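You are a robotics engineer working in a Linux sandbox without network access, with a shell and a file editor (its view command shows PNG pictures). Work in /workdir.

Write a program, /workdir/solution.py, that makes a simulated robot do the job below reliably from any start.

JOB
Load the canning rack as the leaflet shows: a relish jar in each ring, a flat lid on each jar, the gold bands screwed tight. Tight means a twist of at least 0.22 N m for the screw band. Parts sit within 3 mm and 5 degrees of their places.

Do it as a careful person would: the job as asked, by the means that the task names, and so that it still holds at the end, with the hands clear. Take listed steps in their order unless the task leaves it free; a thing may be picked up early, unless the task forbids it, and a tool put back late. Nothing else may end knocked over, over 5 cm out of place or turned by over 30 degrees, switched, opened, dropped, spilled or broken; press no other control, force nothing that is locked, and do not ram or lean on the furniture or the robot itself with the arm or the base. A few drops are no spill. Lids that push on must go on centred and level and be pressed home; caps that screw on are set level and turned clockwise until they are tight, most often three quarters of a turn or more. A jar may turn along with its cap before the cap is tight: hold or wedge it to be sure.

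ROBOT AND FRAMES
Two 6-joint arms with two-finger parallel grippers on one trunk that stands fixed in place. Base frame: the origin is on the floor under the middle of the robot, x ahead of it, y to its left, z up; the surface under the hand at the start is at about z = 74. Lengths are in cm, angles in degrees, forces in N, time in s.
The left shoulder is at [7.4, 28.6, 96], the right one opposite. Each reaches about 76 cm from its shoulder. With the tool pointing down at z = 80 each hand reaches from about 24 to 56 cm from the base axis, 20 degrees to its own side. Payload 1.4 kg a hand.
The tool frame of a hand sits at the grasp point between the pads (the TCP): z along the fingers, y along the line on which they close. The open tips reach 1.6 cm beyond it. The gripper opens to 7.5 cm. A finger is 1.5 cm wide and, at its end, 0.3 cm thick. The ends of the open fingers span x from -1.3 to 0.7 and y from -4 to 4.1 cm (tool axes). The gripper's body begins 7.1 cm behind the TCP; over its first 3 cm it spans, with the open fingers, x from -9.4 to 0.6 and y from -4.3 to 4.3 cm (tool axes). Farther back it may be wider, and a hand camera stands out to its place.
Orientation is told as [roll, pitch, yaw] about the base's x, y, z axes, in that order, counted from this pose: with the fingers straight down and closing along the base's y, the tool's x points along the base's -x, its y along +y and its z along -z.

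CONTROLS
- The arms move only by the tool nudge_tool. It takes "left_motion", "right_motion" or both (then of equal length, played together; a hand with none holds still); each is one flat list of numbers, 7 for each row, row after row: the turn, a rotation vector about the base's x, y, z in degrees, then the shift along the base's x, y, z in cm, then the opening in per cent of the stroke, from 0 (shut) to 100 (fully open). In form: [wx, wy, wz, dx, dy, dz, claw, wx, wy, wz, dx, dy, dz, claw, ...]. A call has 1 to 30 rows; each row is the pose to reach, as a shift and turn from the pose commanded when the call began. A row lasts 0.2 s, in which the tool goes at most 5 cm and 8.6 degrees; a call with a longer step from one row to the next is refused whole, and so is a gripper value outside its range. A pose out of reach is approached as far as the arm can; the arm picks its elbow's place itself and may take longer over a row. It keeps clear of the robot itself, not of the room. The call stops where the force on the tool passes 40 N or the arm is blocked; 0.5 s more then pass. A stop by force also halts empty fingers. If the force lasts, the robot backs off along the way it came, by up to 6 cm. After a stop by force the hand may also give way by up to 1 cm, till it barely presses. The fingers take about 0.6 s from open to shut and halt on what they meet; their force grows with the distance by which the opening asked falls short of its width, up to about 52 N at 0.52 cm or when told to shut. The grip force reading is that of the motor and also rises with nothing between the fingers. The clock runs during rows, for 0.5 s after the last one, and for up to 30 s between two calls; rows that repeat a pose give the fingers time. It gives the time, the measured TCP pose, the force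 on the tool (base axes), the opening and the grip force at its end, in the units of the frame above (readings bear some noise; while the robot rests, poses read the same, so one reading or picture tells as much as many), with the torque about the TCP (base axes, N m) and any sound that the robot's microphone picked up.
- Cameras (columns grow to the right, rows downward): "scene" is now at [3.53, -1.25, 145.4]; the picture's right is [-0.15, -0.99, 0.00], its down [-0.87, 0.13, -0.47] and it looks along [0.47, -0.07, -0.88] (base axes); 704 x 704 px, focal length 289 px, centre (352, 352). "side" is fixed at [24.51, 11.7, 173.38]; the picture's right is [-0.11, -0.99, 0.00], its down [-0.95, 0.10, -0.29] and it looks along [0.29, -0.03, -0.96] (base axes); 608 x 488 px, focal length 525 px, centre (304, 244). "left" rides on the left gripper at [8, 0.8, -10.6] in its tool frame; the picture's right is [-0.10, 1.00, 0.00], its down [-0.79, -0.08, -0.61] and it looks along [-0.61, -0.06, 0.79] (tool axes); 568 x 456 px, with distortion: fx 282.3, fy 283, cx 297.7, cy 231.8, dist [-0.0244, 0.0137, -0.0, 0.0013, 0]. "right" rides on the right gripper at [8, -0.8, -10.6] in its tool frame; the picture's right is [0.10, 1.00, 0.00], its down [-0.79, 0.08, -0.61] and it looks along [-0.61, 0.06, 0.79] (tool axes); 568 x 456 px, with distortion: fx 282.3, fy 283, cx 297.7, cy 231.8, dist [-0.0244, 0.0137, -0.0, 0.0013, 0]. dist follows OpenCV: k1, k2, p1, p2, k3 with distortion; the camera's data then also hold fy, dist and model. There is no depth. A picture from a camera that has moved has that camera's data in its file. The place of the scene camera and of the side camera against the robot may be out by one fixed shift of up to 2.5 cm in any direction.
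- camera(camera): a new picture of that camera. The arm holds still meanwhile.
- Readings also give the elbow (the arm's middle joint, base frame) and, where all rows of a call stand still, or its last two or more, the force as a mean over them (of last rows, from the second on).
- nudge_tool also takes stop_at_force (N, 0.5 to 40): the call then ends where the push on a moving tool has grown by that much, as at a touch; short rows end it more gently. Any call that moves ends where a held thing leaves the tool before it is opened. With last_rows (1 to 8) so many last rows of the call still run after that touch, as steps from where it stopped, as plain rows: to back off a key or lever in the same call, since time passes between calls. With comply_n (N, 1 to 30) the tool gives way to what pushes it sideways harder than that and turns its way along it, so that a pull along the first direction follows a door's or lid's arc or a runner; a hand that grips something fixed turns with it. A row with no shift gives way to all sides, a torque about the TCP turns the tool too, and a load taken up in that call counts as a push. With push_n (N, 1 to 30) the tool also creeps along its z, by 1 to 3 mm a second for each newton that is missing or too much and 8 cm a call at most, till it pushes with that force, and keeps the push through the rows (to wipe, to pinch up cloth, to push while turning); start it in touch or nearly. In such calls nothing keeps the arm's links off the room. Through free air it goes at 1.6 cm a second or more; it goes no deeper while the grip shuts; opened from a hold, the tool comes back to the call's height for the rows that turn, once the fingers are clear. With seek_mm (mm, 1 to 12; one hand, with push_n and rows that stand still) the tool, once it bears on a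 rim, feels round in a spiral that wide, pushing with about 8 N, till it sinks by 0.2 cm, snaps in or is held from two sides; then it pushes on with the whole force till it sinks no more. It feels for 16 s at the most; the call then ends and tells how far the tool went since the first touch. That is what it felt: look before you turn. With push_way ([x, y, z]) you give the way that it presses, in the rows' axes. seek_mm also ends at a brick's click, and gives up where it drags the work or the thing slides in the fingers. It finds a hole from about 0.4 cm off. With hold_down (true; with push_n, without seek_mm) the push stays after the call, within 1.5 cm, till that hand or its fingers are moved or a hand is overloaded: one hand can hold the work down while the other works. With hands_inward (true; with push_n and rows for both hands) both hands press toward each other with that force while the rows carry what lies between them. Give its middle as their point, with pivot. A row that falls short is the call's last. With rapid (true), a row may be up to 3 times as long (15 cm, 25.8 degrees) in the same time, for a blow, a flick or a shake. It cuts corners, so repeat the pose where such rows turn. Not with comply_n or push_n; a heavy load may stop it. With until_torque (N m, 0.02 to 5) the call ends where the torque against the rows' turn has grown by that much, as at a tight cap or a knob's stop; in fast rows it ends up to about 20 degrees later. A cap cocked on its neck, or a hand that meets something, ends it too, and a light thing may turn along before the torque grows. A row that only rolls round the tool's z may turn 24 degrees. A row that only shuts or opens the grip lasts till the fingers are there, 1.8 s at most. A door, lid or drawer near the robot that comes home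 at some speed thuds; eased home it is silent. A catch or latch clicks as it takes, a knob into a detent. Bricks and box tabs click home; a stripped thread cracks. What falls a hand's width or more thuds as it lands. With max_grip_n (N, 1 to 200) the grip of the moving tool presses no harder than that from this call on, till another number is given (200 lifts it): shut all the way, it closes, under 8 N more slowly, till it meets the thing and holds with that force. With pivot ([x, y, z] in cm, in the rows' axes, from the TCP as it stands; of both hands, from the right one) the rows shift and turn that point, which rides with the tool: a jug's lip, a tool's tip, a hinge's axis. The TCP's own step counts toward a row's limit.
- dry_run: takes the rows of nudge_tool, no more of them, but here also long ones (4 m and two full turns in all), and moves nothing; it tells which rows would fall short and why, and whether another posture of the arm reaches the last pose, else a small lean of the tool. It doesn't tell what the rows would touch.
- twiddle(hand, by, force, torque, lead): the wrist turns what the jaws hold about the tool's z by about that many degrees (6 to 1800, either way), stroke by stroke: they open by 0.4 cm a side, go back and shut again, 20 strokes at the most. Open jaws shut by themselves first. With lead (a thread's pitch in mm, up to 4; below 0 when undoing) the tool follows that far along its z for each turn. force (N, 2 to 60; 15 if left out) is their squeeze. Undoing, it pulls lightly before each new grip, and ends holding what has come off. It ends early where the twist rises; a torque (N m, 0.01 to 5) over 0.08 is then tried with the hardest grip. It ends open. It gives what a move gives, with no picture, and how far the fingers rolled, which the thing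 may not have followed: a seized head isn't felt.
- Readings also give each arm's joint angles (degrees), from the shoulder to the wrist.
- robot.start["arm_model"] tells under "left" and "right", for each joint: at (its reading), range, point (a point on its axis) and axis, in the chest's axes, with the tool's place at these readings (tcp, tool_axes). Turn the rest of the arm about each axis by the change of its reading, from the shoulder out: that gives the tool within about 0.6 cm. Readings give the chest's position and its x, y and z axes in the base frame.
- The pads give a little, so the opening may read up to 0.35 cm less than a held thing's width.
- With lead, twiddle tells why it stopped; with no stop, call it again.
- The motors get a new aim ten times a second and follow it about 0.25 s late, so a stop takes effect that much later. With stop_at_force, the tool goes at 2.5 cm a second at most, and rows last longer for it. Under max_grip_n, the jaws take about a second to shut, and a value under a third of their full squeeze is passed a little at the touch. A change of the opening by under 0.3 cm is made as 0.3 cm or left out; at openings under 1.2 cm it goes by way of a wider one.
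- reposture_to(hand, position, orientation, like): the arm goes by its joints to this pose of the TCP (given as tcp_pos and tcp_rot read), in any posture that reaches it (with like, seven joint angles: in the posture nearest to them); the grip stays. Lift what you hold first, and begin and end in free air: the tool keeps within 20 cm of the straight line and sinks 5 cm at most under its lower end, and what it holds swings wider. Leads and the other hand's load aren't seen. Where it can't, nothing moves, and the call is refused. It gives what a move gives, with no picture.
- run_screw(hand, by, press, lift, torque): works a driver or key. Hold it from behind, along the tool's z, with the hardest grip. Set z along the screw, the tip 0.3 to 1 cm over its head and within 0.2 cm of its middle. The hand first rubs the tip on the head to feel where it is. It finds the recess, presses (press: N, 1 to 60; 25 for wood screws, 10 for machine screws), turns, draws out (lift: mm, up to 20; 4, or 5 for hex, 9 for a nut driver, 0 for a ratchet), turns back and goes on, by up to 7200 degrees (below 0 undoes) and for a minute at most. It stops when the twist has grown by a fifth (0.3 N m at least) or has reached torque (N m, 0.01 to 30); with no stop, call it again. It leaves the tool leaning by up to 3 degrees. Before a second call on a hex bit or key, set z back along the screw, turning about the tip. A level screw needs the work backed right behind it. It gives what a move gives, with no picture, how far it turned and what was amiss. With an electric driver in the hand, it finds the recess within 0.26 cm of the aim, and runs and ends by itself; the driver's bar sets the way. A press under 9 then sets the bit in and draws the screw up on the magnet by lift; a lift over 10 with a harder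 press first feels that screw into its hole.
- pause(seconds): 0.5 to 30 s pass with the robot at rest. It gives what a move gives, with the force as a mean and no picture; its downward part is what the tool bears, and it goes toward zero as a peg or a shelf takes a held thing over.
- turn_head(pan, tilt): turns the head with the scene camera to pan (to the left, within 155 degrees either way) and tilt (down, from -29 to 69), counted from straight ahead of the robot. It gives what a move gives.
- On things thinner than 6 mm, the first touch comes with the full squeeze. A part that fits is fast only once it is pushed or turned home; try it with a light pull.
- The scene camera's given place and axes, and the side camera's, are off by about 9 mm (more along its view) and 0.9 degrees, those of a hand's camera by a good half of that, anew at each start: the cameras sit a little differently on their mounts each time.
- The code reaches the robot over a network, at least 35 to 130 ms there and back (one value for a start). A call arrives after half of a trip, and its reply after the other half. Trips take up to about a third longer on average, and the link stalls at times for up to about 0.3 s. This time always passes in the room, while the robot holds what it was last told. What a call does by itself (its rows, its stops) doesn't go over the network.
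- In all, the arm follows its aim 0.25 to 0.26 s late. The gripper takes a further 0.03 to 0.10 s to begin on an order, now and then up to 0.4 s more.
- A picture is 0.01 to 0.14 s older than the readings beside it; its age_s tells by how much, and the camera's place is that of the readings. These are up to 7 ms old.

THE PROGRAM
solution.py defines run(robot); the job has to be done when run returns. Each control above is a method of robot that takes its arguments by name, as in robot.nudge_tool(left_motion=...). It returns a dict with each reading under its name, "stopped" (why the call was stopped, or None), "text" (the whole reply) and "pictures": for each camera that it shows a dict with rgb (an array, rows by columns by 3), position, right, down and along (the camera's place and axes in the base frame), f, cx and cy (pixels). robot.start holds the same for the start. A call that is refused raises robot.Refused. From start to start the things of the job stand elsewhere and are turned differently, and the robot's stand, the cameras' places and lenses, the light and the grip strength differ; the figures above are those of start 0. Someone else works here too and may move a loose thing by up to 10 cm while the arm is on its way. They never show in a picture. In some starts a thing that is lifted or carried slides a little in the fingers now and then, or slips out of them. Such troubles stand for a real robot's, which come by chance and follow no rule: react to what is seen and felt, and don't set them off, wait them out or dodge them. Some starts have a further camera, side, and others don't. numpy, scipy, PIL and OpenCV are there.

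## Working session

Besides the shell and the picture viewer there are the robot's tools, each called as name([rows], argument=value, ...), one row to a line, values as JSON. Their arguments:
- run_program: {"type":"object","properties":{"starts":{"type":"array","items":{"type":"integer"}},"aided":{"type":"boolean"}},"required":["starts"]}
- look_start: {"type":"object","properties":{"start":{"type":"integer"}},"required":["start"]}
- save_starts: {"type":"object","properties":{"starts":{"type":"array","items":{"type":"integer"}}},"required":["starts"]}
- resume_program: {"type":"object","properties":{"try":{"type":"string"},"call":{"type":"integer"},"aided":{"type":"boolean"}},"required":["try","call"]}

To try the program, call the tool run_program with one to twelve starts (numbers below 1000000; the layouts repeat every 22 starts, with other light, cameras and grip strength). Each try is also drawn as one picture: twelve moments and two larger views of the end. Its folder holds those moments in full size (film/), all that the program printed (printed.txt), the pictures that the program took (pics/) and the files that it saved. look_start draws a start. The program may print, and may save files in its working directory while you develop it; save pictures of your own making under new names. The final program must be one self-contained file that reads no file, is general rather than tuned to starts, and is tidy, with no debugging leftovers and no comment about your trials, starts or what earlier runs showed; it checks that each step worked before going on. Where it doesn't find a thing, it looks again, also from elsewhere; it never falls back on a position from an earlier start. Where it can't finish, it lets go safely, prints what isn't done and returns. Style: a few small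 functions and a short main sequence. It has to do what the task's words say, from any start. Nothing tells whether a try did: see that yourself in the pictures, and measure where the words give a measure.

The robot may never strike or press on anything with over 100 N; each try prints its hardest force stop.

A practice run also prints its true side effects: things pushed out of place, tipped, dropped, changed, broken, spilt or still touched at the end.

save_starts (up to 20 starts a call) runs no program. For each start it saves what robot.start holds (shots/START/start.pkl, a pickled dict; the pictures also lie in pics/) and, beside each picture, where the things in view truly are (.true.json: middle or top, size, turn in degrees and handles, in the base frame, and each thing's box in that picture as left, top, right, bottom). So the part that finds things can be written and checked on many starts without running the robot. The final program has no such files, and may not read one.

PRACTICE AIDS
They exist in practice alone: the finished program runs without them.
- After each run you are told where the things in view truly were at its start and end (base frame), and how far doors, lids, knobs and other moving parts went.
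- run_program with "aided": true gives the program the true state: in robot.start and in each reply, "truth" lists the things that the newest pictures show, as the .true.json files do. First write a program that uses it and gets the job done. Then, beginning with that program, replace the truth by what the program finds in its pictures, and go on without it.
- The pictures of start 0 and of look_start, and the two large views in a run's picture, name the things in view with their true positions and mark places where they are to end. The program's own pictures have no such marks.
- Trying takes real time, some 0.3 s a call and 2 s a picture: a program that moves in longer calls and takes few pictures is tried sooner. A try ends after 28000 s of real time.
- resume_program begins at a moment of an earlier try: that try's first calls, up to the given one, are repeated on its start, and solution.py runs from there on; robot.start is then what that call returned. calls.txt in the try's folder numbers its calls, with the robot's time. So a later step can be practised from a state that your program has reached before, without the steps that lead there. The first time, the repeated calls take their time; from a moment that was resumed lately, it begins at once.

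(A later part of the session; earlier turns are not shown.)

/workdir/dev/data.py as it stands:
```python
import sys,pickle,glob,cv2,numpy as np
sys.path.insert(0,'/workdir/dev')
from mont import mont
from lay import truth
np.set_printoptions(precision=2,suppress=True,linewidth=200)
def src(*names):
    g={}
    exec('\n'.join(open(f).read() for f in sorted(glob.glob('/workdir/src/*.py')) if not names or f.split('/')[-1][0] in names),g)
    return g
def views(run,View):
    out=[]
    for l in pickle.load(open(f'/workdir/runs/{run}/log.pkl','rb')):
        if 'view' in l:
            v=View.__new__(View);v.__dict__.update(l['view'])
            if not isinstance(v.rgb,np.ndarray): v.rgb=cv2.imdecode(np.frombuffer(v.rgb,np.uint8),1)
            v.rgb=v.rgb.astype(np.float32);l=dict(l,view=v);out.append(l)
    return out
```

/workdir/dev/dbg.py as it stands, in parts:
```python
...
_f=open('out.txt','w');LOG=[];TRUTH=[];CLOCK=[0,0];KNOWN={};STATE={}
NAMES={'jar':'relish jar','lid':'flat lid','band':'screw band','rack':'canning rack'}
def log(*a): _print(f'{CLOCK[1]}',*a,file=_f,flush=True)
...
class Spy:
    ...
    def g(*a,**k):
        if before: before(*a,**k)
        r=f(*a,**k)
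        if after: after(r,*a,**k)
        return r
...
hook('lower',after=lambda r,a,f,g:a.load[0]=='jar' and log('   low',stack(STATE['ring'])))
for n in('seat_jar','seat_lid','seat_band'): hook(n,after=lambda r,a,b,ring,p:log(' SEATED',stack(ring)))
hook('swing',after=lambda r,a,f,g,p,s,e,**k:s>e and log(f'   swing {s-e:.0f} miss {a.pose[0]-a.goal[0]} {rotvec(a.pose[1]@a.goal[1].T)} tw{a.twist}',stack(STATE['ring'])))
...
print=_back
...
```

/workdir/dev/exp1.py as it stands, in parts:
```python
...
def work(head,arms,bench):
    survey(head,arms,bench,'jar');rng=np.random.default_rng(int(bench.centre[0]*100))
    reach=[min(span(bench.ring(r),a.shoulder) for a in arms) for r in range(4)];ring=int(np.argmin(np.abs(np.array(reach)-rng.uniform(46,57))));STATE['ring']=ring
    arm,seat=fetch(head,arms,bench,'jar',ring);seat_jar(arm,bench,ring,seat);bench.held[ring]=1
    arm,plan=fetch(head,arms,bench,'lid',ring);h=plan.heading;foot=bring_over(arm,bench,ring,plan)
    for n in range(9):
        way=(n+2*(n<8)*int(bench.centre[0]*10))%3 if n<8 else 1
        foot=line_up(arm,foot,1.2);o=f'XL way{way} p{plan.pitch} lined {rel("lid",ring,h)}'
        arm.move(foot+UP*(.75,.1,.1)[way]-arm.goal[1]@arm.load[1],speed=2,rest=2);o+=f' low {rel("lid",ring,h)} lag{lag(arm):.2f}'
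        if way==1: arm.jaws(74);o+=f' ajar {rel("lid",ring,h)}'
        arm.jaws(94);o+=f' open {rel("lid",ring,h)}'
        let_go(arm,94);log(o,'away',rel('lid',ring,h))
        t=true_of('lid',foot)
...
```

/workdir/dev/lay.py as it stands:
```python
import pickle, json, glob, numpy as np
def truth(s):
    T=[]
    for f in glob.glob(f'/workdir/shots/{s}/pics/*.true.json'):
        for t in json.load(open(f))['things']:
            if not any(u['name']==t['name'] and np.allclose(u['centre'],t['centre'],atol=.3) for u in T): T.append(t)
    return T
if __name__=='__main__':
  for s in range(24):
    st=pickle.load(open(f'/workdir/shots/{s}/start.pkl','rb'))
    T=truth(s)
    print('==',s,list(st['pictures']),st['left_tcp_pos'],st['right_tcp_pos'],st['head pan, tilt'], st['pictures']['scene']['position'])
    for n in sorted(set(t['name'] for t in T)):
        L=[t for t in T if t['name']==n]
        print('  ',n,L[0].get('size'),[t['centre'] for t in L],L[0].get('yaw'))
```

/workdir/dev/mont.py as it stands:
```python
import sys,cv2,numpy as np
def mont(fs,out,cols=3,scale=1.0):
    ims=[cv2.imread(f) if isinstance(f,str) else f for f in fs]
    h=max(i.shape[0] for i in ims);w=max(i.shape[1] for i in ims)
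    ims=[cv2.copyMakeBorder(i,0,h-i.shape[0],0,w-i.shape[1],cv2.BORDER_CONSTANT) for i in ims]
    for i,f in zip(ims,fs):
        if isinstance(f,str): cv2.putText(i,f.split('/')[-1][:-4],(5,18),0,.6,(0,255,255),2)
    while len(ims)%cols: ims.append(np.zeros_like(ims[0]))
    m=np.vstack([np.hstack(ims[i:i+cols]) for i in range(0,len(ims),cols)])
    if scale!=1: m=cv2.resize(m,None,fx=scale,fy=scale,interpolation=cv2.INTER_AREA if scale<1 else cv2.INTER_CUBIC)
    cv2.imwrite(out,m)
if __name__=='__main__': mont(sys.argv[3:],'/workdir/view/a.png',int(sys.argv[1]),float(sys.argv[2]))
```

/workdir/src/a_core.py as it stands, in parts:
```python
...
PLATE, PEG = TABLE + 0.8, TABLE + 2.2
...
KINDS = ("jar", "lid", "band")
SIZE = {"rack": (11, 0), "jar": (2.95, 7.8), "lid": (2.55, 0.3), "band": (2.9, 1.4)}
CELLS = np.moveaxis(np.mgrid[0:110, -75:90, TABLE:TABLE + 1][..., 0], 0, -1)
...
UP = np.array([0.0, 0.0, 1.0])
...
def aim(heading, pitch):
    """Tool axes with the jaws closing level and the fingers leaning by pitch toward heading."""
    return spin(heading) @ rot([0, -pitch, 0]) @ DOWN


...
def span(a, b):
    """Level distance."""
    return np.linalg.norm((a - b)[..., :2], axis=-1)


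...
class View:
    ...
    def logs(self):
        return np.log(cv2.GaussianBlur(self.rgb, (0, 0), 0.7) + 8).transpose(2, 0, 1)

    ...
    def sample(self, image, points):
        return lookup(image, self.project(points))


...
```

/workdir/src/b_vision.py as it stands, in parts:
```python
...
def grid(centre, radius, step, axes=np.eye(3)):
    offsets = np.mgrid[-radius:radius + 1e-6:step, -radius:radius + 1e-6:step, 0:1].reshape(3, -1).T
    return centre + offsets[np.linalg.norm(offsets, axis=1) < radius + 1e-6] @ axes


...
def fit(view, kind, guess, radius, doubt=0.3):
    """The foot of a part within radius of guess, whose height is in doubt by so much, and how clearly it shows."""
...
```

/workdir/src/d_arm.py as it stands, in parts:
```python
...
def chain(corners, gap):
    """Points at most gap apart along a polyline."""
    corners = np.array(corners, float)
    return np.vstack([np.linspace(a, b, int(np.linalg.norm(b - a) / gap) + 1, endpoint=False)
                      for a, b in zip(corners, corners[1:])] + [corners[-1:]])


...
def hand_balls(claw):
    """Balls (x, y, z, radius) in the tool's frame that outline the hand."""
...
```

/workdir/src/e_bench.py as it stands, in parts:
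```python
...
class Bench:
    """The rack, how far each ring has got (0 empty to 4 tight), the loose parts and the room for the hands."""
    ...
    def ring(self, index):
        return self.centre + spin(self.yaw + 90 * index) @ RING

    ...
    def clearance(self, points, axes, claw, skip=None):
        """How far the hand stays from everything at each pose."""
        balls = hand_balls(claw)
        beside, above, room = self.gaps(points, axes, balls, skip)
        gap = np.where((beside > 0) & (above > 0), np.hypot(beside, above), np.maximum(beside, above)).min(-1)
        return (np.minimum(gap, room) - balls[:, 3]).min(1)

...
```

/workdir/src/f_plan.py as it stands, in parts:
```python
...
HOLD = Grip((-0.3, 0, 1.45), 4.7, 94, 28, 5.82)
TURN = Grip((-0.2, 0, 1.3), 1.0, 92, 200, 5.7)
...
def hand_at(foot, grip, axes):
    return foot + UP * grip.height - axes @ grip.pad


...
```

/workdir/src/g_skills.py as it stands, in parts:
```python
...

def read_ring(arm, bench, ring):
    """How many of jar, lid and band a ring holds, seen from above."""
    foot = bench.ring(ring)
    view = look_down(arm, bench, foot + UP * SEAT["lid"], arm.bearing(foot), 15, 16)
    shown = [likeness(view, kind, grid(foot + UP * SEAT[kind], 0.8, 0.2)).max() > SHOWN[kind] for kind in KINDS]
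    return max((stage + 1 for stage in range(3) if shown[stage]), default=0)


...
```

```bash
cd /workdir; cat > dev/t50.py <<'E'
from data import *
globals().update(src())
b=Bench.__new__(Bench);b.centre=np.array([50,0,PLATE]);b.yaw=0;b.held=[3]*4;b.loose={k:[] for k in KINDS};b.pegs=[];b.room=np.full(CELLS.shape[:2],30.)
foot=b.ring(0);H=np.arange(-180,180,10)
if __name__=='__main__':
  print('   ',''.join(f'{h:5d}' for h in H))
  for name,g,z,ps in(('hold',HOLD._replace(pad=(.3,0,1.2),height=4.7),0,(-25,-30,-35,-40,-45,-50)),('turn',TURN._replace(pad=(.2,0,1.3)),6.7,(-30,-40,-45,-50))):
    print(name)
    for p in ps:
        ax=aim(H+45,p);print(f'{p:3d}',''.join(f'{c:5.1f}' for c in b.clearance(hand_at(foot+UP*z,g,ax),ax,g.claw,foot)))
def dense(claw):
    P=np.array([(0.7,-6.6),(0.65,1.5),(-0.4,1.5),(-1.5,0),(-3,-2),(-4.3,-3.3),(-8.6,-5),(-8.6,-6.6)],np.float32)
    xz=np.array([q for q in np.mgrid[-9:1:.4,-7:2:.4].reshape(2,-1).T if cv2.pointPolygonTest(P,tuple(map(float,q)),False)>=0]+list(chain(P,.25)))
    x,z=xz.T;i=claw*.0375;F=[np.c_[x,s*(i+t*np.interp(z,[-6,1.5],[2,.3])),z,0*x] for s in(1,-1) for t in(0,.5,1)]
    B=hand_balls(claw);return np.vstack(F+[B[B[:,3]>0]])
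def balls(g,z,h,p,claw):
    ax=aim(h,p);B=dense(claw);return hand_at(UP*z,g,ax)+B[:,:3]@ax.T,B[:,3]
def gap(A,ra,B,rb):
    D=np.linalg.norm(A[:,None]-B,axis=2)-ra[:,None]-rb;low=(A[:,2]<11)
    return D[low].min(),D[~low].min()
if __name__=='__main__':
  for hg,low,H in [(HOLD,p,(180,174,168,160)) for p in(54,63)]+[(HOLD._replace(pad=(0,0,1.6)),p,(180,174,168,160)) for p in(58,63)]+[(HOLD._replace(pad=(.3,0,1.2)),p,(0,10,20,30,45,60,90)) for p in(-30,-35,-40,-45)]:
    A,ra=balls(hg,0,0,low,78)
    for high in(40,45,50,55,60):
        print(hg.pad,low,f'{high:3d}',*['%4.1f/%4.1f '%gap(A,ra,*balls(TURN._replace(pad=(0,0,1.4)),6.7,h,high,88)) for h in H])
E
cd dev; python3 t50.py
```

```text
     -180 -170 -160 -150 -140 -130 -120 -110 -100  -90  -80  -70  -60  -50  -40  -30  -20  -10    0   10   20   30   40   50   60   70   80   90  100  110  120  130  140  150  160  170
hold
-25  -1.2 -1.5 -1.5 -1.5 -0.2 -0.2 -1.5 -1.5 -1.5 -1.2  0.0  1.1  1.2  1.2  1.2  1.2  1.2  1.2  1.2  1.2  1.2  1.2  1.2  1.2  1.2  1.1  0.0 -1.2 -1.5 -1.5 -1.5 -0.2 -0.2 -1.5 -1.5 -1.5
-30  -1.1 -2.1 -2.3 -1.9 -0.9 -0.9 -1.9 -2.3 -2.1 -1.1  0.1  1.1  1.2  1.2  1.2  1.2  1.2  1.2  1.2  1.2  1.2  1.2  1.2  1.2  1.2  1.1  0.1 -1.1 -2.1 -2.3 -1.9 -0.9 -0.9 -1.9 -2.3 -2.1
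-35  -1.9 -2.4 -2.3 -1.9 -0.6 -0.6 -1.9 -2.3 -2.4 -1.1  0.1  0.6  0.8  1.0  1.1  1.0  0.9  1.2  1.2  1.2  1.2  1.2  1.2  1.2  1.2  1.1  0.1 -1.1 -2.4 -2.3 -1.9 -0.6 -0.6 -1.9 -2.3 -2.4
-40  -2.5 -3.0 -2.6 -1.9 -0.7 -0.7 -1.9 -2.3 -2.4 -1.1  0.1 -0.2  0.1  0.4  0.6  0.6  0.5  1.1  1.1  1.1  1.1  1.1  1.1  1.1  1.1  1.1  0.1 -1.1 -2.4 -2.3 -1.9 -0.7 -0.7 -1.9 -2.6 -3.0
-45  -2.6 -3.0 -2.6 -1.9 -1.5 -1.5 -1.9 -2.3 -2.4 -1.1  0.1 -0.3 -0.3 -0.2  0.1  0.1  0.2  1.0  1.1  1.1  1.1  1.1  1.1  1.1  1.1  0.8  0.1 -1.1 -2.4 -2.3 -1.9 -1.5 -1.5 -1.9 -2.6 -3.0
-50  -2.5 -3.0 -2.6 -2.1 -2.5 -2.5 -2.1 -2.4 -2.5 -1.1  0.1 -0.3 -0.3 -0.3 -0.4 -0.4  0.1  1.0  1.1  1.1  1.1  1.1  1.1  1.1  1.1  0.7  0.1 -1.1 -2.5 -2.4 -2.1 -2.5 -2.5 -2.1 -2.6 -3.0
turn
-30   0.9  0.6  0.6  0.6  0.6  0.6  0.6  0.6  0.6  0.9  1.0  1.4  2.1  2.6  2.7  2.9  3.1  3.5  3.9  3.5  3.1  2.9  2.7  2.6  2.1  1.4  1.0  0.9  0.6  0.6  0.6  0.6  0.6  0.6  0.6  0.6
-40  -0.4 -0.8 -1.0 -1.2 -0.3 -0.3 -1.1 -1.0 -0.8 -0.4  0.2  1.2  2.1  2.6  2.7  2.9  3.1  3.5  3.6  3.5  3.1  2.9  2.7  2.6  2.1  1.2  0.2 -0.4 -0.8 -1.0 -1.1 -0.3 -0.3 -1.2 -1.0 -0.8
-45  -1.0 -1.5 -1.6 -1.8 -0.4 -0.4 -1.8 -1.6 -1.5 -0.7  0.2  1.2  2.1  2.6  2.7  2.9  3.1  3.3  3.5  3.5  3.1  2.9  2.7  2.6  2.1  1.2  0.2 -0.7 -1.5 -1.6 -1.8 -0.4 -0.4 -1.8 -1.6 -1.5
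-50  -2.1 -2.1 -2.3 -1.9 -0.5 -0.5 -1.9 -2.3 -1.8 -1.0  0.2  1.0  1.4  1.9  2.2  2.5  2.8  3.0  3.3  3.5  3.1  2.9  2.7  2.6  2.1  1.2  0.2 -1.0 -1.8 -2.3 -1.9 -0.5 -0.5 -1.9 -2.3 -2.1
(-0.3, 0, 1.45) 54  40  0.5/ 0.0   0.2/-0.3   0.0/-0.6   0.1/-0.5 
(-0.3, 0, 1.45) 54  45  0.5/ 0.2   0.2/ 0.1   0.0/ 0.0   0.1/-0.5 
(-0.3, 0, 1.45) 54  50  0.6/ 0.7   0.2/ 0.3   0.0/ 0.1   0.1/ 0.0 
(-0.3, 0, 1.45) 54  55  0.6/ 1.4   0.2/ 0.9   0.0/ 0.4   0.1/ 0.1 
(-0.3, 0, 1.45) 54  60  0.6/ 2.0   0.3/ 1.5   0.0/ 1.1   0.0/ 0.5 
(-0.3, 0, 1.45) 63  40  1.0/ 1.1   0.7/ 0.6   0.3/ 0.3   0.1/ 0.2 
(-0.3, 0, 1.45) 63  45  1.0/ 1.7   0.7/ 1.2   0.4/ 0.8   0.1/ 0.3 
(-0.3, 0, 1.45) 63  50  1.0/ 2.4   0.7/ 1.9   0.4/ 1.4   0.1/ 0.8 
(-0.3, 0, 1.45) 63  55  1.1/ 2.9   0.7/ 2.5   0.4/ 2.0   0.1/ 1.4 
(-0.3, 0, 1.45) 63  60  1.1/ 3.2   0.8/ 2.8   0.4/ 2.4   0.0/ 1.8 
(0, 0, 1.6) 58  40  0.6/ 0.2   0.2/ 0.0   0.1/-0.1   0.0/-0.3 
(0, 0, 1.6) 58  45  0.6/ 0.7   0.3/ 0.2   0.1/ 0.1   0.0/ 0.0 
(0, 0, 1.6) 58  50  0.6/ 1.3   0.3/ 0.9   0.1/ 0.4   0.0/ 0.1 
(0, 0, 1.6) 58  55  0.7/ 2.0   0.3/ 1.5   0.1/ 1.0   0.1/ 0.4 
(0, 0, 1.6) 58  60  0.7/ 2.7   0.4/ 2.2   0.1/ 1.7   0.1/ 1.0 
(0, 0, 1.6) 63  40  0.8/ 0.9   0.5/ 0.4   0.2/ 0.2   0.1/ 0.1 
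(0, 0, 1.6) 63  45  0.9/ 1.6   0.6/ 1.1   0.2/ 0.6   0.1/ 0.3 
(0, 0, 1.6) 63  50  0.9/ 2.3   0.6/ 1.8   0.3/ 1.3   0.0/ 0.7 
(0, 0, 1.6) 63  55  0.9/ 2.9   0.6/ 2.4   0.3/ 1.9   0.0/ 1.3 
(0, 0, 1.6) 63  60  1.0/ 3.2   0.6/ 2.8   0.3/ 2.4   0.0/ 1.9 
(0.3, 0, 1.2) -30  40  0.9/-1.5   0.4/-1.5   0.1/-1.4   0.0/-1.3   0.1/-1.2   0.1/-1.4   0.1/-1.8 
(0.3, 0, 1.2) -30  45  0.9/-1.7   0.4/-1.8   0.1/-1.9   0.0/-2.0   0.1/-2.2   0.0/-2.3   0.1/-2.1 
(0.3, 0, 1.2) -30  50  1.0/-1.7   0.4/-1.8   0.1/-1.9   0.0/-1.9   0.1/-1.8   0.1/-1.6   0.0/-1.1 
(0.3, 0, 1.2) -30  55  1.0/-0.8   0.5/-0.9   0.1/-0.9   0.0/-0.8   0.0/-0.7   0.0/-0.5   0.0/-0.6 
(0.3, 0, 1.2) -30  60  1.0/ 0.2   0.5/ 0.2   0.1/ 0.2   0.0/ 0.3   0.0/ 0.4   0.1/ 0.1   0.1/-0.5 
(0.3, 0, 1.2) -35  40  1.2/-1.8   0.6/-1.9   0.3/-1.9   0.1/-1.9   0.1/-2.0   0.1/-1.9   0.1/-1.8 
(0.3, 0, 1.2) -35  45  1.2/-1.5   0.7/-1.6   0.3/-1.6   0.1/-1.7   0.1/-1.8   0.0/-1.9   0.1/-2.1 
(0.3, 0, 1.2) -35  50  1.2/-0.6   0.7/-0.6   0.3/-0.6   0.0/-0.7   0.1/-0.8   0.1/-0.9   0.1/-1.1 
(0.3, 0, 1.2) -35  55  1.3/ 0.5   0.7/ 0.4   0.2/ 0.4   0.1/ 0.4   0.0/ 0.3   0.1/ 0.2   0.1/-0.6 
(0.3, 0, 1.2) -35  60  1.2/ 1.5   0.7/ 1.5   0.2/ 1.5   0.1/ 1.4   0.0/ 1.4   0.1/ 0.9   0.1/-0.0 
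(0.3, 0, 1.2) -40  40  1.4/-1.3   0.9/-1.5   0.5/-1.6   0.1/-1.7   0.1/-1.8   0.1/-1.9   0.1/-1.7 
(0.3, 0, 1.2) -40  45  1.4/-0.3   0.9/-0.4   0.5/-0.5   0.1/-0.7   0.1/-0.9   0.0/-1.2   0.1/-2.0 
(0.3, 0, 1.2) -40  50  1.5/ 0.7   1.0/ 0.6   0.5/ 0.5   0.1/ 0.4   0.1/ 0.2   0.1/-0.2   0.1/-1.1 
(0.3, 0, 1.2) -40  55  1.4/ 1.8   0.9/ 1.7   0.5/ 1.6   0.1/ 1.5   0.0/ 1.1   0.1/ 0.8   0.0/-0.5 
(0.3, 0, 1.2) -40  60  1.4/ 2.8   0.9/ 2.7   0.4/ 2.4   0.1/ 2.2   0.0/ 1.7   0.1/ 1.3   0.0/ 0.4 
(0.3, 0, 1.2) -45  40  1.6/-0.1   1.2/-0.2   0.8/-0.3   0.4/-0.5   0.1/-1.1   0.1/-1.5   0.3/-1.9 
(0.3, 0, 1.2) -45  45  1.7/ 1.0   1.2/ 0.9   0.8/ 0.7   0.4/ 0.6   0.1/-0.0   0.1/-0.7   0.1/-1.8 
(0.3, 0, 1.2) -45  50  1.6/ 2.0   1.2/ 1.9   0.7/ 1.6   0.3/ 1.2   0.0/ 0.5   0.1/-0.1   0.1/-1.2 
(0.3, 0, 1.2) -45  55  1.6/ 3.1   1.1/ 2.7   0.7/ 2.3   0.3/ 1.9   0.1/ 1.2   0.1/ 0.5   0.1/-0.5 
(0.3, 0, 1.2) -45  60  1.5/ 3.8   1.1/ 3.4   0.6/ 3.1   0.3/ 2.7   0.1/ 2.0   0.0/ 1.3   0.1/ 0.0 
```

```bash
cd /workdir; cat > dev/t51.py <<'E'
from data import *
globals().update(src())
import os
rows=[];ims=[]
for d in sorted(glob.glob('/workdir/runs/031_start*')):
    run=os.path.basename(d)
    for i,l in enumerate(views(run,View)):
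        if l['tag'] not in('bring_over','seat_lid','read_ring','line_up') or not l.get('rack') or not l['truth']: continue
        f=[f for f in l['fits'] if f[0] in('body','jar','lid') and f[1][2]<83]
        if not f or (l['load'] and l['load'][0]=='jar'): continue
        k,guess,_,_,foot,s=f[-1];foot=np.r_[foot[:2],PLATE];v=l['view']
        if l['tag']=='line_up': continue
        J=[t for t in l['truth'] if t['name']=='relish jar' and span(np.array(t['centre']),foot)<3]
        if not J: continue
        j=np.array(J[0]['centre']);has=any(t['name']=='flat lid' and span(np.array(t['centre']),j)<1.5 and abs(t['centre'][2]-82.7)<.5 for t in l['truth'])
        disc=grid(foot+UP*7.8,1.7,.2);m=v.sample(v.marks,disc)
        rgb=v.sample(v.logs.transpose(1,2,0).copy(),disc);tint=rgb[:,1]-.61*rgb[:,0]-.39*rgb[:,2]
        rows.append((has,np.nanmean(m[:,0]),np.nanstd(tint),fit(v,'lid',foot+UP*7.65,1,.1)[1],run,i,l['tag']))
for has in(0,1):
    r=[x for x in rows if x[0]==has];print(has,len(r))
    for c in(1,2,3): print(np.percentile([x[c] for x in r],[0,2,10,50,90,98,100]).round(3))
print([x[1:] for x in sorted([x for x in rows if not x[0]],key=lambda x:x[1])[:4]])
print([x[1:] for x in sorted([x for x in rows if x[0]],key=lambda x:-x[1])[:4]])
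E
cd dev; time python3 t51.py
```

```text
0 47
[0.51 0.58 0.66 0.82 0.88 0.89 0.9 ]
[0.11 0.12 0.15 0.17 0.2  0.2  0.2 ]
[0.25 0.26 0.35 0.43 0.54 0.58 0.6 ]
1 99
[0.01 0.01 0.02 0.04 0.05 0.06 0.08]
[0.   0.   0.   0.01 0.01 0.01 0.03]
[0.46 0.55 0.63 0.76 0.82 0.85 0.88]
[(np.float32(0.50963986), np.float32(0.10937141), np.float64(0.37356076254386766), '031_start50', 34, 'seat_lid'), (np.float32(0.58432627), np.float32(0.17251888), np.float64(0.4562417999366083), '031_start52', 29, 'bring_over'), (np.float32(0.5857698), np.float32(0.15602201), np.float64(0.46382469504622115), '031_start49', 35, 'bring_over'), (np.float32(0.6457757), np.float32(0.12217789), np.float64(0.37300536612041174), '031_start50', 35, 'seat_lid')]
[(np.float32(0.081809804), np.float32(0.0074628405), np.float64(0.801612659755149), '031_start45', 58, 'bring_over'), (np.float32(0.059109095), np.float32(0.03441751), np.float64(0.5698801364415258), '031_start55', 79, 'bring_over'), (np.float32(0.05710268), np.float32(0.0076357047), np.float64(0.8189864038255336), '031_start45', 68, 'bring_over'), (np.float32(0.056996204), np.float32(0.007587506), np.float64(0.8417274945995362), '031_start45', 35, 'seat_lid')]
real	0m32.611s
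user	0m31.169s
sys	0m1.338s
```

```bash
cd /workdir; grep -a -B7 -m1 "TROUBLE" runs/031_start54/out.txt | cut -c1-200;  grep -a -B5 -A3 "left the tool;" runs/031_start51/out.txt runs/032_start55/out.txt | cut -c1-250 | sed 's/runs.//'; cd dev; python3 - <<'E'
from data import *
globals().update(src())
L=views('031_start54',View)
for i,l in enumerate(L):
    if l['load']:
        v=l['view'];k,h=l['load'];p=v.tool[0]+v.tool[1]@h
        T=[t for t in l['truth'] if t['name'].endswith(k)];t=min(T,key=lambda t:np.linalg.norm(t['centre']-p))
        print(i,l['tag'],k,np.array(t['centre'])-UP*SIZE[k][1]/2-p,t['tilt'])
E
```

```text
56 STEP [0, 0, 0, 1]
56 NEXT jar [68.73 26.68 74.  ] l p40 h-3 c1.0 ring 2
59  note#16  j(79,24)0.5 j(69,27)0.3 [3, 4, 4]
59  plan l p40 h-3 c1.0 -> l p40 h-35 c4.8
65    fit#17 jar moved [ 0.07 -0.07 -0.03] s0.45 err [-0.16  0.06 -0.03] t0
70    shut w5.83 trim[-0.05 -0.01 -0.35]
77    fit#18 jar moved [-0.01  0.01  0.01] s0.17 err [ 0.49 -0.57  2.77] t8
77 TROUBLE the jar is not where it should be @ ['work', 'load_next', 'seat_jar', 'bring_over', 'find_load', 'refit']
031_start51/out.txt-175 NEXT jar [56.79 20.97 74.  ] l p25 h-0 c0.4 ring 2
031_start51/out.txt-178  note#38  j(57,21)2.5 b(57,31)2.8 [1, 4, 4]
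031_start51/out.txt-178  plan l p25 h-0 c1.0 -> l p25 h-1 c4.0
031_start51/out.txt-180    fit#39 jar moved [-0.15  0.1   0.07] s0.53 err [ 1.76 -1.56  0.08] t0
031_start51/out.txt-186    shut w5.78 trim[-0.1   0.11 -0.1 ]
031_start51/out.txt:188    !! stopped in row 6 (left hand): the held thing left the tool; the commanded pose is now the measured one stopped in row 6 (left hand): the held thing left the tool; the commanded pose is now the measured one
031_start51/out.txt:188 TROUBLE the left arm stopped: stopped in row 6 (left hand): the held thing left the tool; the commanded pose is now the measured one @ ['work', 'load_next', 'seat_jar', 'bring_over', 'travel', 'follow', 'send']
031_start51/out.txt-195    sight#40 True err [ 2.17 -1.04 -0.03] -2.0
031_start51/out.txt-195   rings [1, 1, 0, 1] [0.67 0.36 0.36] [ 0.65 -0.06  0.36] [ 0.07 -0.07  0.07] [0.64 0.41 0.29]
031_start51/out.txt-199  note#42  j(54,22)2.2 l(26,7)2.3 l(27,16)2.5 l(34,6)2.1 l(35,14)2.3 b(47,1)1.7 b(45,12)2.0 b(57,31)2.5 b(60,1)1.6 [1, 4, 4]
--
031_start51/out.txt-327 NEXT lid [27.31 15.54 76.19] l p20 h-64 c4.5 ring 1
031_start51/out.txt-330  note#65  l(27,16)1.8 [0, 1, 4]
031_start51/out.txt-330  plan l p20 h-65 c4.5 -> l p20 h89 c3.8
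031_start51/out.txt-333    fit#66 lid moved [-0.05  0.01 -0.07] s1.00 err [ 1.6  -0.67 -0.13] t0
031_start51/out.txt-339    shut w4.95 trim[ 0.03 -0.04 -0.12]
031_start51/out.txt:341    !! stopped in row 7 (left hand): the held thing left the tool; the commanded pose is now the measured one stopped in row 7 (left hand): the held thing left the tool; the commanded pose is now the measured one
031_start51/out.txt:341 TROUBLE the left arm stopped: stopped in row 7 (left hand): the held thing left the tool; the commanded pose is now the measured one @ ['work', 'load_next', 'seat_lid', 'bring_over', 'travel', 'follow', 'send']
031_start51/out.txt-348    sight#67 True err [ 2.19 -1.06 -0.02] -2.1
031_start51/out.txt-348   rings [2, 1, 2, 2] [0.5  0.93 0.38] [0.63 0.02 0.4 ] [0.53 1.1  0.37] [0.47 0.86 0.37]
031_start51/out.txt-352  note#69  l(30,18)2.8 b(45,12)2.0 b(60,1)1.7 b(57,31)2.6 [0, 1, 4]
--
032_start55/out.txt-29  note#12  j(68,18)0.6 j(73,5)0.9 j(58,22)0.3 j(66,30)0.6 l(28,-21)1.4 l(27,-10)1.2 l(33,-15)1.2 l(22,-16)1.8 b(41,-20)1.2 b(37,-38)1.6 b(48,-25)1.2 b(53,-39)1.5 [4, 4, 4]
032_start55/out.txt-32  note#13  j(69,17)0.5 j(59,22)0.5 [4, 4, 4]
032_start55/out.txt-32  plan l p30 h-9 c0.5 -> l p30 h-39 c4.8
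032_start55/out.txt-38    fit#14 jar moved [-0.1   0.06  0.14] s0.57 err [ 0.32 -0.12  0.15] t0
032_start55/out.txt-44    shut w5.82 trim[-0.05 -0.05 -0.15]
032_start55/out.txt:46    !! stopped in row 6 (left hand): the held thing left the tool; the commanded pose is now the measured one stopped in row 6 (left hand): the held thing left the tool; the commanded pose is now the measured one
032_start55/out.txt:46 TROUBLE the left arm stopped: stopped in row 6 (left hand): the held thing left the tool; the commanded pose is now the measured one @ ['work', 'seat_jar', 'bring_over', 'travel', 'follow', 'send']
032_start55/out.txt-Traceback (most recent call last):
032_start55/out.txt-  File "solution.py", line 1390, in run
032_start55/out.txt-    return work(head, arms, bench)
--
032_start55/out.txt-  File "solution.py", line 526, in follow
032_start55/out.txt-    self.send(list(zip(rows + outward * np.minimum(inverse(self.side, rows, turns)[1] - 0.25, 0)[:, None], turns)))
032_start55/out.txt-    ~~~~~~~~~^^^^^^^^^^^^^^^^^^^^^^^^^^^^^^^^^^^^^^^^^^^^^^^^^^^^^^^^^^^^^^^^^^^^^^^^^^^^^^^^^^^^^^^^^^^^^^^^^^^^^^
032_start55/out.txt-  File "solution.py", line 508, in send
032_start55/out.txt-    raise Trouble(f"the {self.name} arm stopped: {self.reply['stopped'] or 'out of reach'}")
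032_start55/out.txt:<run_path>.Trouble: the left arm stopped: stopped in row 6 (left hand): the held thing left the tool; the commanded pose is now the measured one
032_start55/out.txt-
032_start55/out.txt-During handling of the above exception, another exception occurred:
032_start55/out.txt-Traceback (most recent call last):
  File "<stdin>", line 5, in <module>
KeyError: 'load'
```

```bash
cd /workdir; wc src/*.py dev/*.py; cat src/a_core.py
```

```text
   153    766   6026 src/a_core.py
   152   1165   8592 src/b_vision.py
   103    689   5357 src/c_rack.py
   190   1188  10258 src/d_arm.py
   112    792   6373 src/e_bench.py
   179   1293   9422 src/f_plan.py
   510   2571  20920 src/g_skills.py
    28     70   1181 dev/cal.py
    41     91   2533 dev/carve.py
    17     50    725 dev/data.py
   112    452   7566 dev/dbg.py
    21    110   1364 dev/ds.py
    14     23    769 dev/e1.py
    50    112   3276 dev/e10.py
    36     73   2232 dev/e11.py
    21     61   1468 dev/e12.py
    26     35   1185 dev/e2.py
    22     47   1078 dev/e3.py
    16     36    685 dev/e4.py
    42     86   2902 dev/e5.py
    21     43   1248 dev/e6.py
    24     46   1528 dev/e7.py
    36     87   2352 dev/e8.py
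    12     21    650 dev/e9.py
     9     20    375 dev/ed.py
    47    131   3447 dev/exp1.py
    18     61   1106 dev/exp2.py
    25     97   1178 dev/gt.py
    17     41    771 dev/kin0.py
    15     63    734 dev/lay.py
    56    178   3009 dev/lib0.py
    23    114   1277 dev/lint.py
   104    478   7625 dev/mock.py
    12     55    785 dev/mont.py
   296   1701  13696 dev/old_core.py
    21     58   1212 dev/ov.py
    28     84   1708 dev/plan_view.py
    12     52    890 dev/plot.py
    17     58    970 dev/resume.py
    14     65    908 dev/show.py
    44    177   2717 dev/sim.py
    17     44    600 dev/t1.py
     9     26    365 dev/t10.py
     9     34    700 dev/t11.py
    24     62   1233 dev/t12.py
    10     54    510 dev/t13.py
     5      8    233 dev/t14.py
    18     69    947 dev/t15.py
    17     70    959 dev/t16.py
    10     36    387 dev/t17.py
    19     61   1046 dev/t18.py
    21     53   1089 dev/t19.py
    41    119   2277 dev/t2.py
    19     51   1458 dev/t20.py
    22     92   1204 dev/t21.py
     8     61    475 dev/t22.py
    12     42    601 dev/t23.py
    15     44    789 dev/t24.py
     6     22    421 dev/t25.py
    15     53   1141 dev/t26.py
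    12     39    754 dev/t27.py
    11     32    651 dev/t28.py
    43    109   2437 dev/t29.py
     7     37    440 dev/t3.py
    26     67   1854 dev/t30.py
    22     69   1612 dev/t31.py
    24    111   1540 dev/t32.py
    29    109   1812 dev/t33.py
    17     49    790 dev/t34.py
    13     28    841 dev/t35.py
    14     56    753 dev/t36.py
    15     57   1005 dev/t37.py
    14     58    969 dev/t38.py
    37    199   1829 dev/t39.py
    18     39   1041 dev/t4.py
    24    104   1513 dev/t40.py
    34    131   2044 dev/t41.py
    19     60   1001 dev/t42.py
    31     94   1863 dev/t43.py
    11     24    958 dev/t44.py
    12     39    779 dev/t45.py
    20     67   1332 dev/t46.py
    13     56    770 dev/t47.py
     7     22    355 dev/t48.py
    10     23    574 dev/t49.py
    21     50    892 dev/t5.py
    25     85   1734 dev/t50.py
    23    120   1460 dev/t51.py
    15     38    780 dev/t6.py
    22     64   1581 dev/t7.py
    24     73   1462 dev/t8.py
    29     85   1419 dev/t9.py
   103    195   5589 dev/vis0.py
    42     82   2586 dev/x1.py
    14     26    741 dev/x_dry.py
    20     41    947 dev/x_stretch.py
  3814  16879 207241 total
import collections
import copy
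import functools
import itertools

import cv2
import numpy as np
from scipy.ndimage import distance_transform_edt, map_coordinates
from scipy.optimize import least_squares
from scipy.spatial import cKDTree
from scipy.spatial.transform import Rotation, Slerp

TABLE = 74.0
PLATE, PEG = TABLE + 0.8, TABLE + 2.2
DOT_PITCH = 1.4
JAR_WEIGHT = 2.5
RING = np.array([4.78, 4.78, 0])
KINDS = ("jar", "lid", "band")
SIZE = {"rack": (11, 0), "jar": (2.95, 7.8), "lid": (2.55, 0.3), "band": (2.9, 1.4)}
CELLS = np.moveaxis(np.mgrid[0:110, -75:90, TABLE:TABLE + 1][..., 0], 0, -1)
LEDGE = np.array([16.7, 85.4])
PARK = np.array([25.0, 34, 101])
STIFFNESS = np.array([80, 80, 80, 10, 10, 10])
FRICTION = np.array([0.12, 0.32, 0.1, 0.2, 0.2, 0.22])
EPS, GAIN = 0.08, 0.8
LIMITS = np.array([165, 78, 76, 110])
UP = np.array([0.0, 0.0, 1.0])
DOWN = np.diag([-1.0, 1.0, -1.0])
SIDE = {"left": 1, "right": -1}
MOUNT = {"left": ([8.0, 0.79, -10.68], [-28.46, -31.38, 91.76]),
         "right": ([8.0, -0.79, -10.68], [-30.58, -27.72, 81.09])}
APEX = np.array([0.55, 3.9, 1.55])
ERROR_SCALE = np.array([1.5, 2.5, 2.5, 2.5, 2.5, 2.5, 3, 3, 3, 0.8, 0.8, 0.6, 0.6, 0.6, 0.6, 0.6, 0.6])


def rot(vector):
    return Rotation.from_rotvec(vector, degrees=True).as_matrix()


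def rotvec(matrix):
    return Rotation.from_matrix(matrix).as_rotvec(degrees=True)


def spin(angle):
    return rot(np.multiply.outer(angle, UP))


def aim(heading, pitch):
    """Tool axes with the jaws closing level and the fingers leaning by pitch toward heading."""
    return spin(heading) @ rot([0, -pitch, 0]) @ DOWN


def heading_of(axes):
    return np.degrees(np.arctan2(-axes[0, 1], axes[1, 1]))


def wrap(angle, period=360):
    return (angle + period / 2) % period - period / 2


def span(a, b):
    """Level distance."""
    return np.linalg.norm((a - b)[..., :2], axis=-1)


def forward(side, joints, error=np.zeros(17)):
    """Tool poses for rows of joint angles; error holds joint offsets, sag, base lean and base shift."""
    a = np.atleast_2d(joints)
    lean = np.radians(np.cumsum(a[:, 1:4], axis=1) - [0, 13.76, 0])
    levers = np.cumsum((np.sin(lean) * [0.46, 0.44, 0.42])[:, ::-1], axis=1)[:, ::-1]
    a = a + error[:6] + np.pad((levers - [0.7, 0.5, 0.1]) * error[6:9], ((0, 0), (1, 2)))
    axes = rot([error[9], error[10], 0])
    point = np.array([6, 30 * side, 96]) + error[11:14]
    x, y, z = np.eye(3)
    links = ((z, 0, [2, 0, 0]), (y, 0, [0, 0, 26.4]), (y, 90, [24.5, 0, 6]), (y, 90, [0, 0, -7.4]),
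             (x, 0, [0, 0, 0]), (z, 0, [-4.4, 0, -16.63]))
    for angle, (axis, zero, link) in zip(a.T, links):
        axes = axes @ rot(np.outer(angle - zero, axis))
        point = point + axes @ link
    return point, axes @ DOWN


def inverse(side, point, axes):
    """Joint angles for tool poses, and how far (cm) the arm is from being fully stretched."""
    wrist = point + axes @ [-4.4, 0, -16.63] - [6, 30 * side, 96]
    swing = np.degrees(np.arctan2(wrist[..., 1], wrist[..., 0]))
    lean, tip, roll = Rotation.from_matrix(spin(-swing) @ axes @ DOWN).as_euler("YXZ").T
    x = np.hypot(wrist[..., 0], wrist[..., 1]) - 2 + 7.4 * np.sin(lean)
    z = wrist[..., 2] + 7.4 * np.cos(lean)
    bend = np.arccos(np.clip((x * x + z * z - 26.4 ** 2 - 25.224 ** 2) / (2 * 26.4 * 25.224), -1, 1))
    shoulder = np.degrees(np.arctan2(x, z) - np.arctan2(25.224 * np.sin(bend), 26.4 + 25.224 * np.cos(bend)))
    elbow = np.degrees(bend) + 13.76
    joints = [swing, shoulder, elbow, np.degrees(lean) + 180 - shoulder - elbow, np.degrees(tip), np.degrees(roll)]
    return np.stack(joints, axis=-1), 51.624 - np.hypot(x, z)


class View:
    """A picture and the pose of its camera."""

    def __init__(self, picture):
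        self.rgb = picture["rgb"].astype(np.float32)
        self.point = np.array(picture["position"], float)
        self.axes = Rotation.from_matrix(np.array([picture[k] for k in ("right", "down", "along")]).T).as_matrix()
        self.lens = np.array([[picture["f"], 0, picture["cx"]], [0, picture.get("fy", picture["f"]), picture["cy"]],
                              [0, 0, 1.0]])
        self.dist = np.array(picture.get("dist", np.zeros(5)), float)

    def logs(self):
        return np.log(cv2.GaussianBlur(self.rgb, (0, 0), 0.7) + 8).transpose(2, 0, 1)

    def marks(self):
        return colour_marks(self.logs)

    def edges(self):
        return edge_marks(self.logs)

    def project(self, points):
        local = (points - self.point) @ self.axes
        xy = local[..., :2] / np.maximum(local[..., 2:], np.linalg.norm(local, axis=-1, keepdims=True) / 8)
        r2 = np.minimum((xy ** 2).sum(-1, keepdims=True), 4)
        k1, k2, _, p2, _ = self.dist
        xy = xy * (1 + k1 * r2 + k2 * r2 ** 2 + 2 * p2 * xy[..., :1]) + r2 * [p2, 0]
        return xy * np.diag(self.lens)[:2] + self.lens[:2, 2]

    def shows(self, points):
        pixels = self.project(points)
        return ((pixels > 0) & (pixels < self.rgb.shape[1::-1])).all(-1)

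    def rays(self, pixels):
        xy = cv2.undistortPoints(np.reshape(pixels, (-1, 1, 2)).astype(float), self.lens, self.dist)[:, 0]
        return np.c_[xy, np.ones(len(xy))] @ self.axes.T

    def on_level(self, pixels, z):
        rays = self.rays(pixels)
        return self.point + rays * (z - self.point[2]) / np.minimum(rays[:, 2:], -1e-3)

    def sample(self, image, points):
        return lookup(image, self.project(points))


def lookup(image, pixels):
    """Image values at rows of pixels; NaN outside the picture."""
    uv = np.clip(pixels, -9, 9999).astype(np.float32).reshape(-1, pixels.shape[-2], 2)
    values = cv2.remap(image, uv[..., 0], uv[..., 1], cv2.INTER_LINEAR, borderValue=(np.nan,) * 4)
    return values.reshape(pixels.shape[:-1] + image.shape[2:])


def circle(count):
    angle = np.linspace(0, 2 * np.pi, count, endpoint=False)
    return np.c_[np.cos(angle), np.sin(angle), np.zeros(count)]
```

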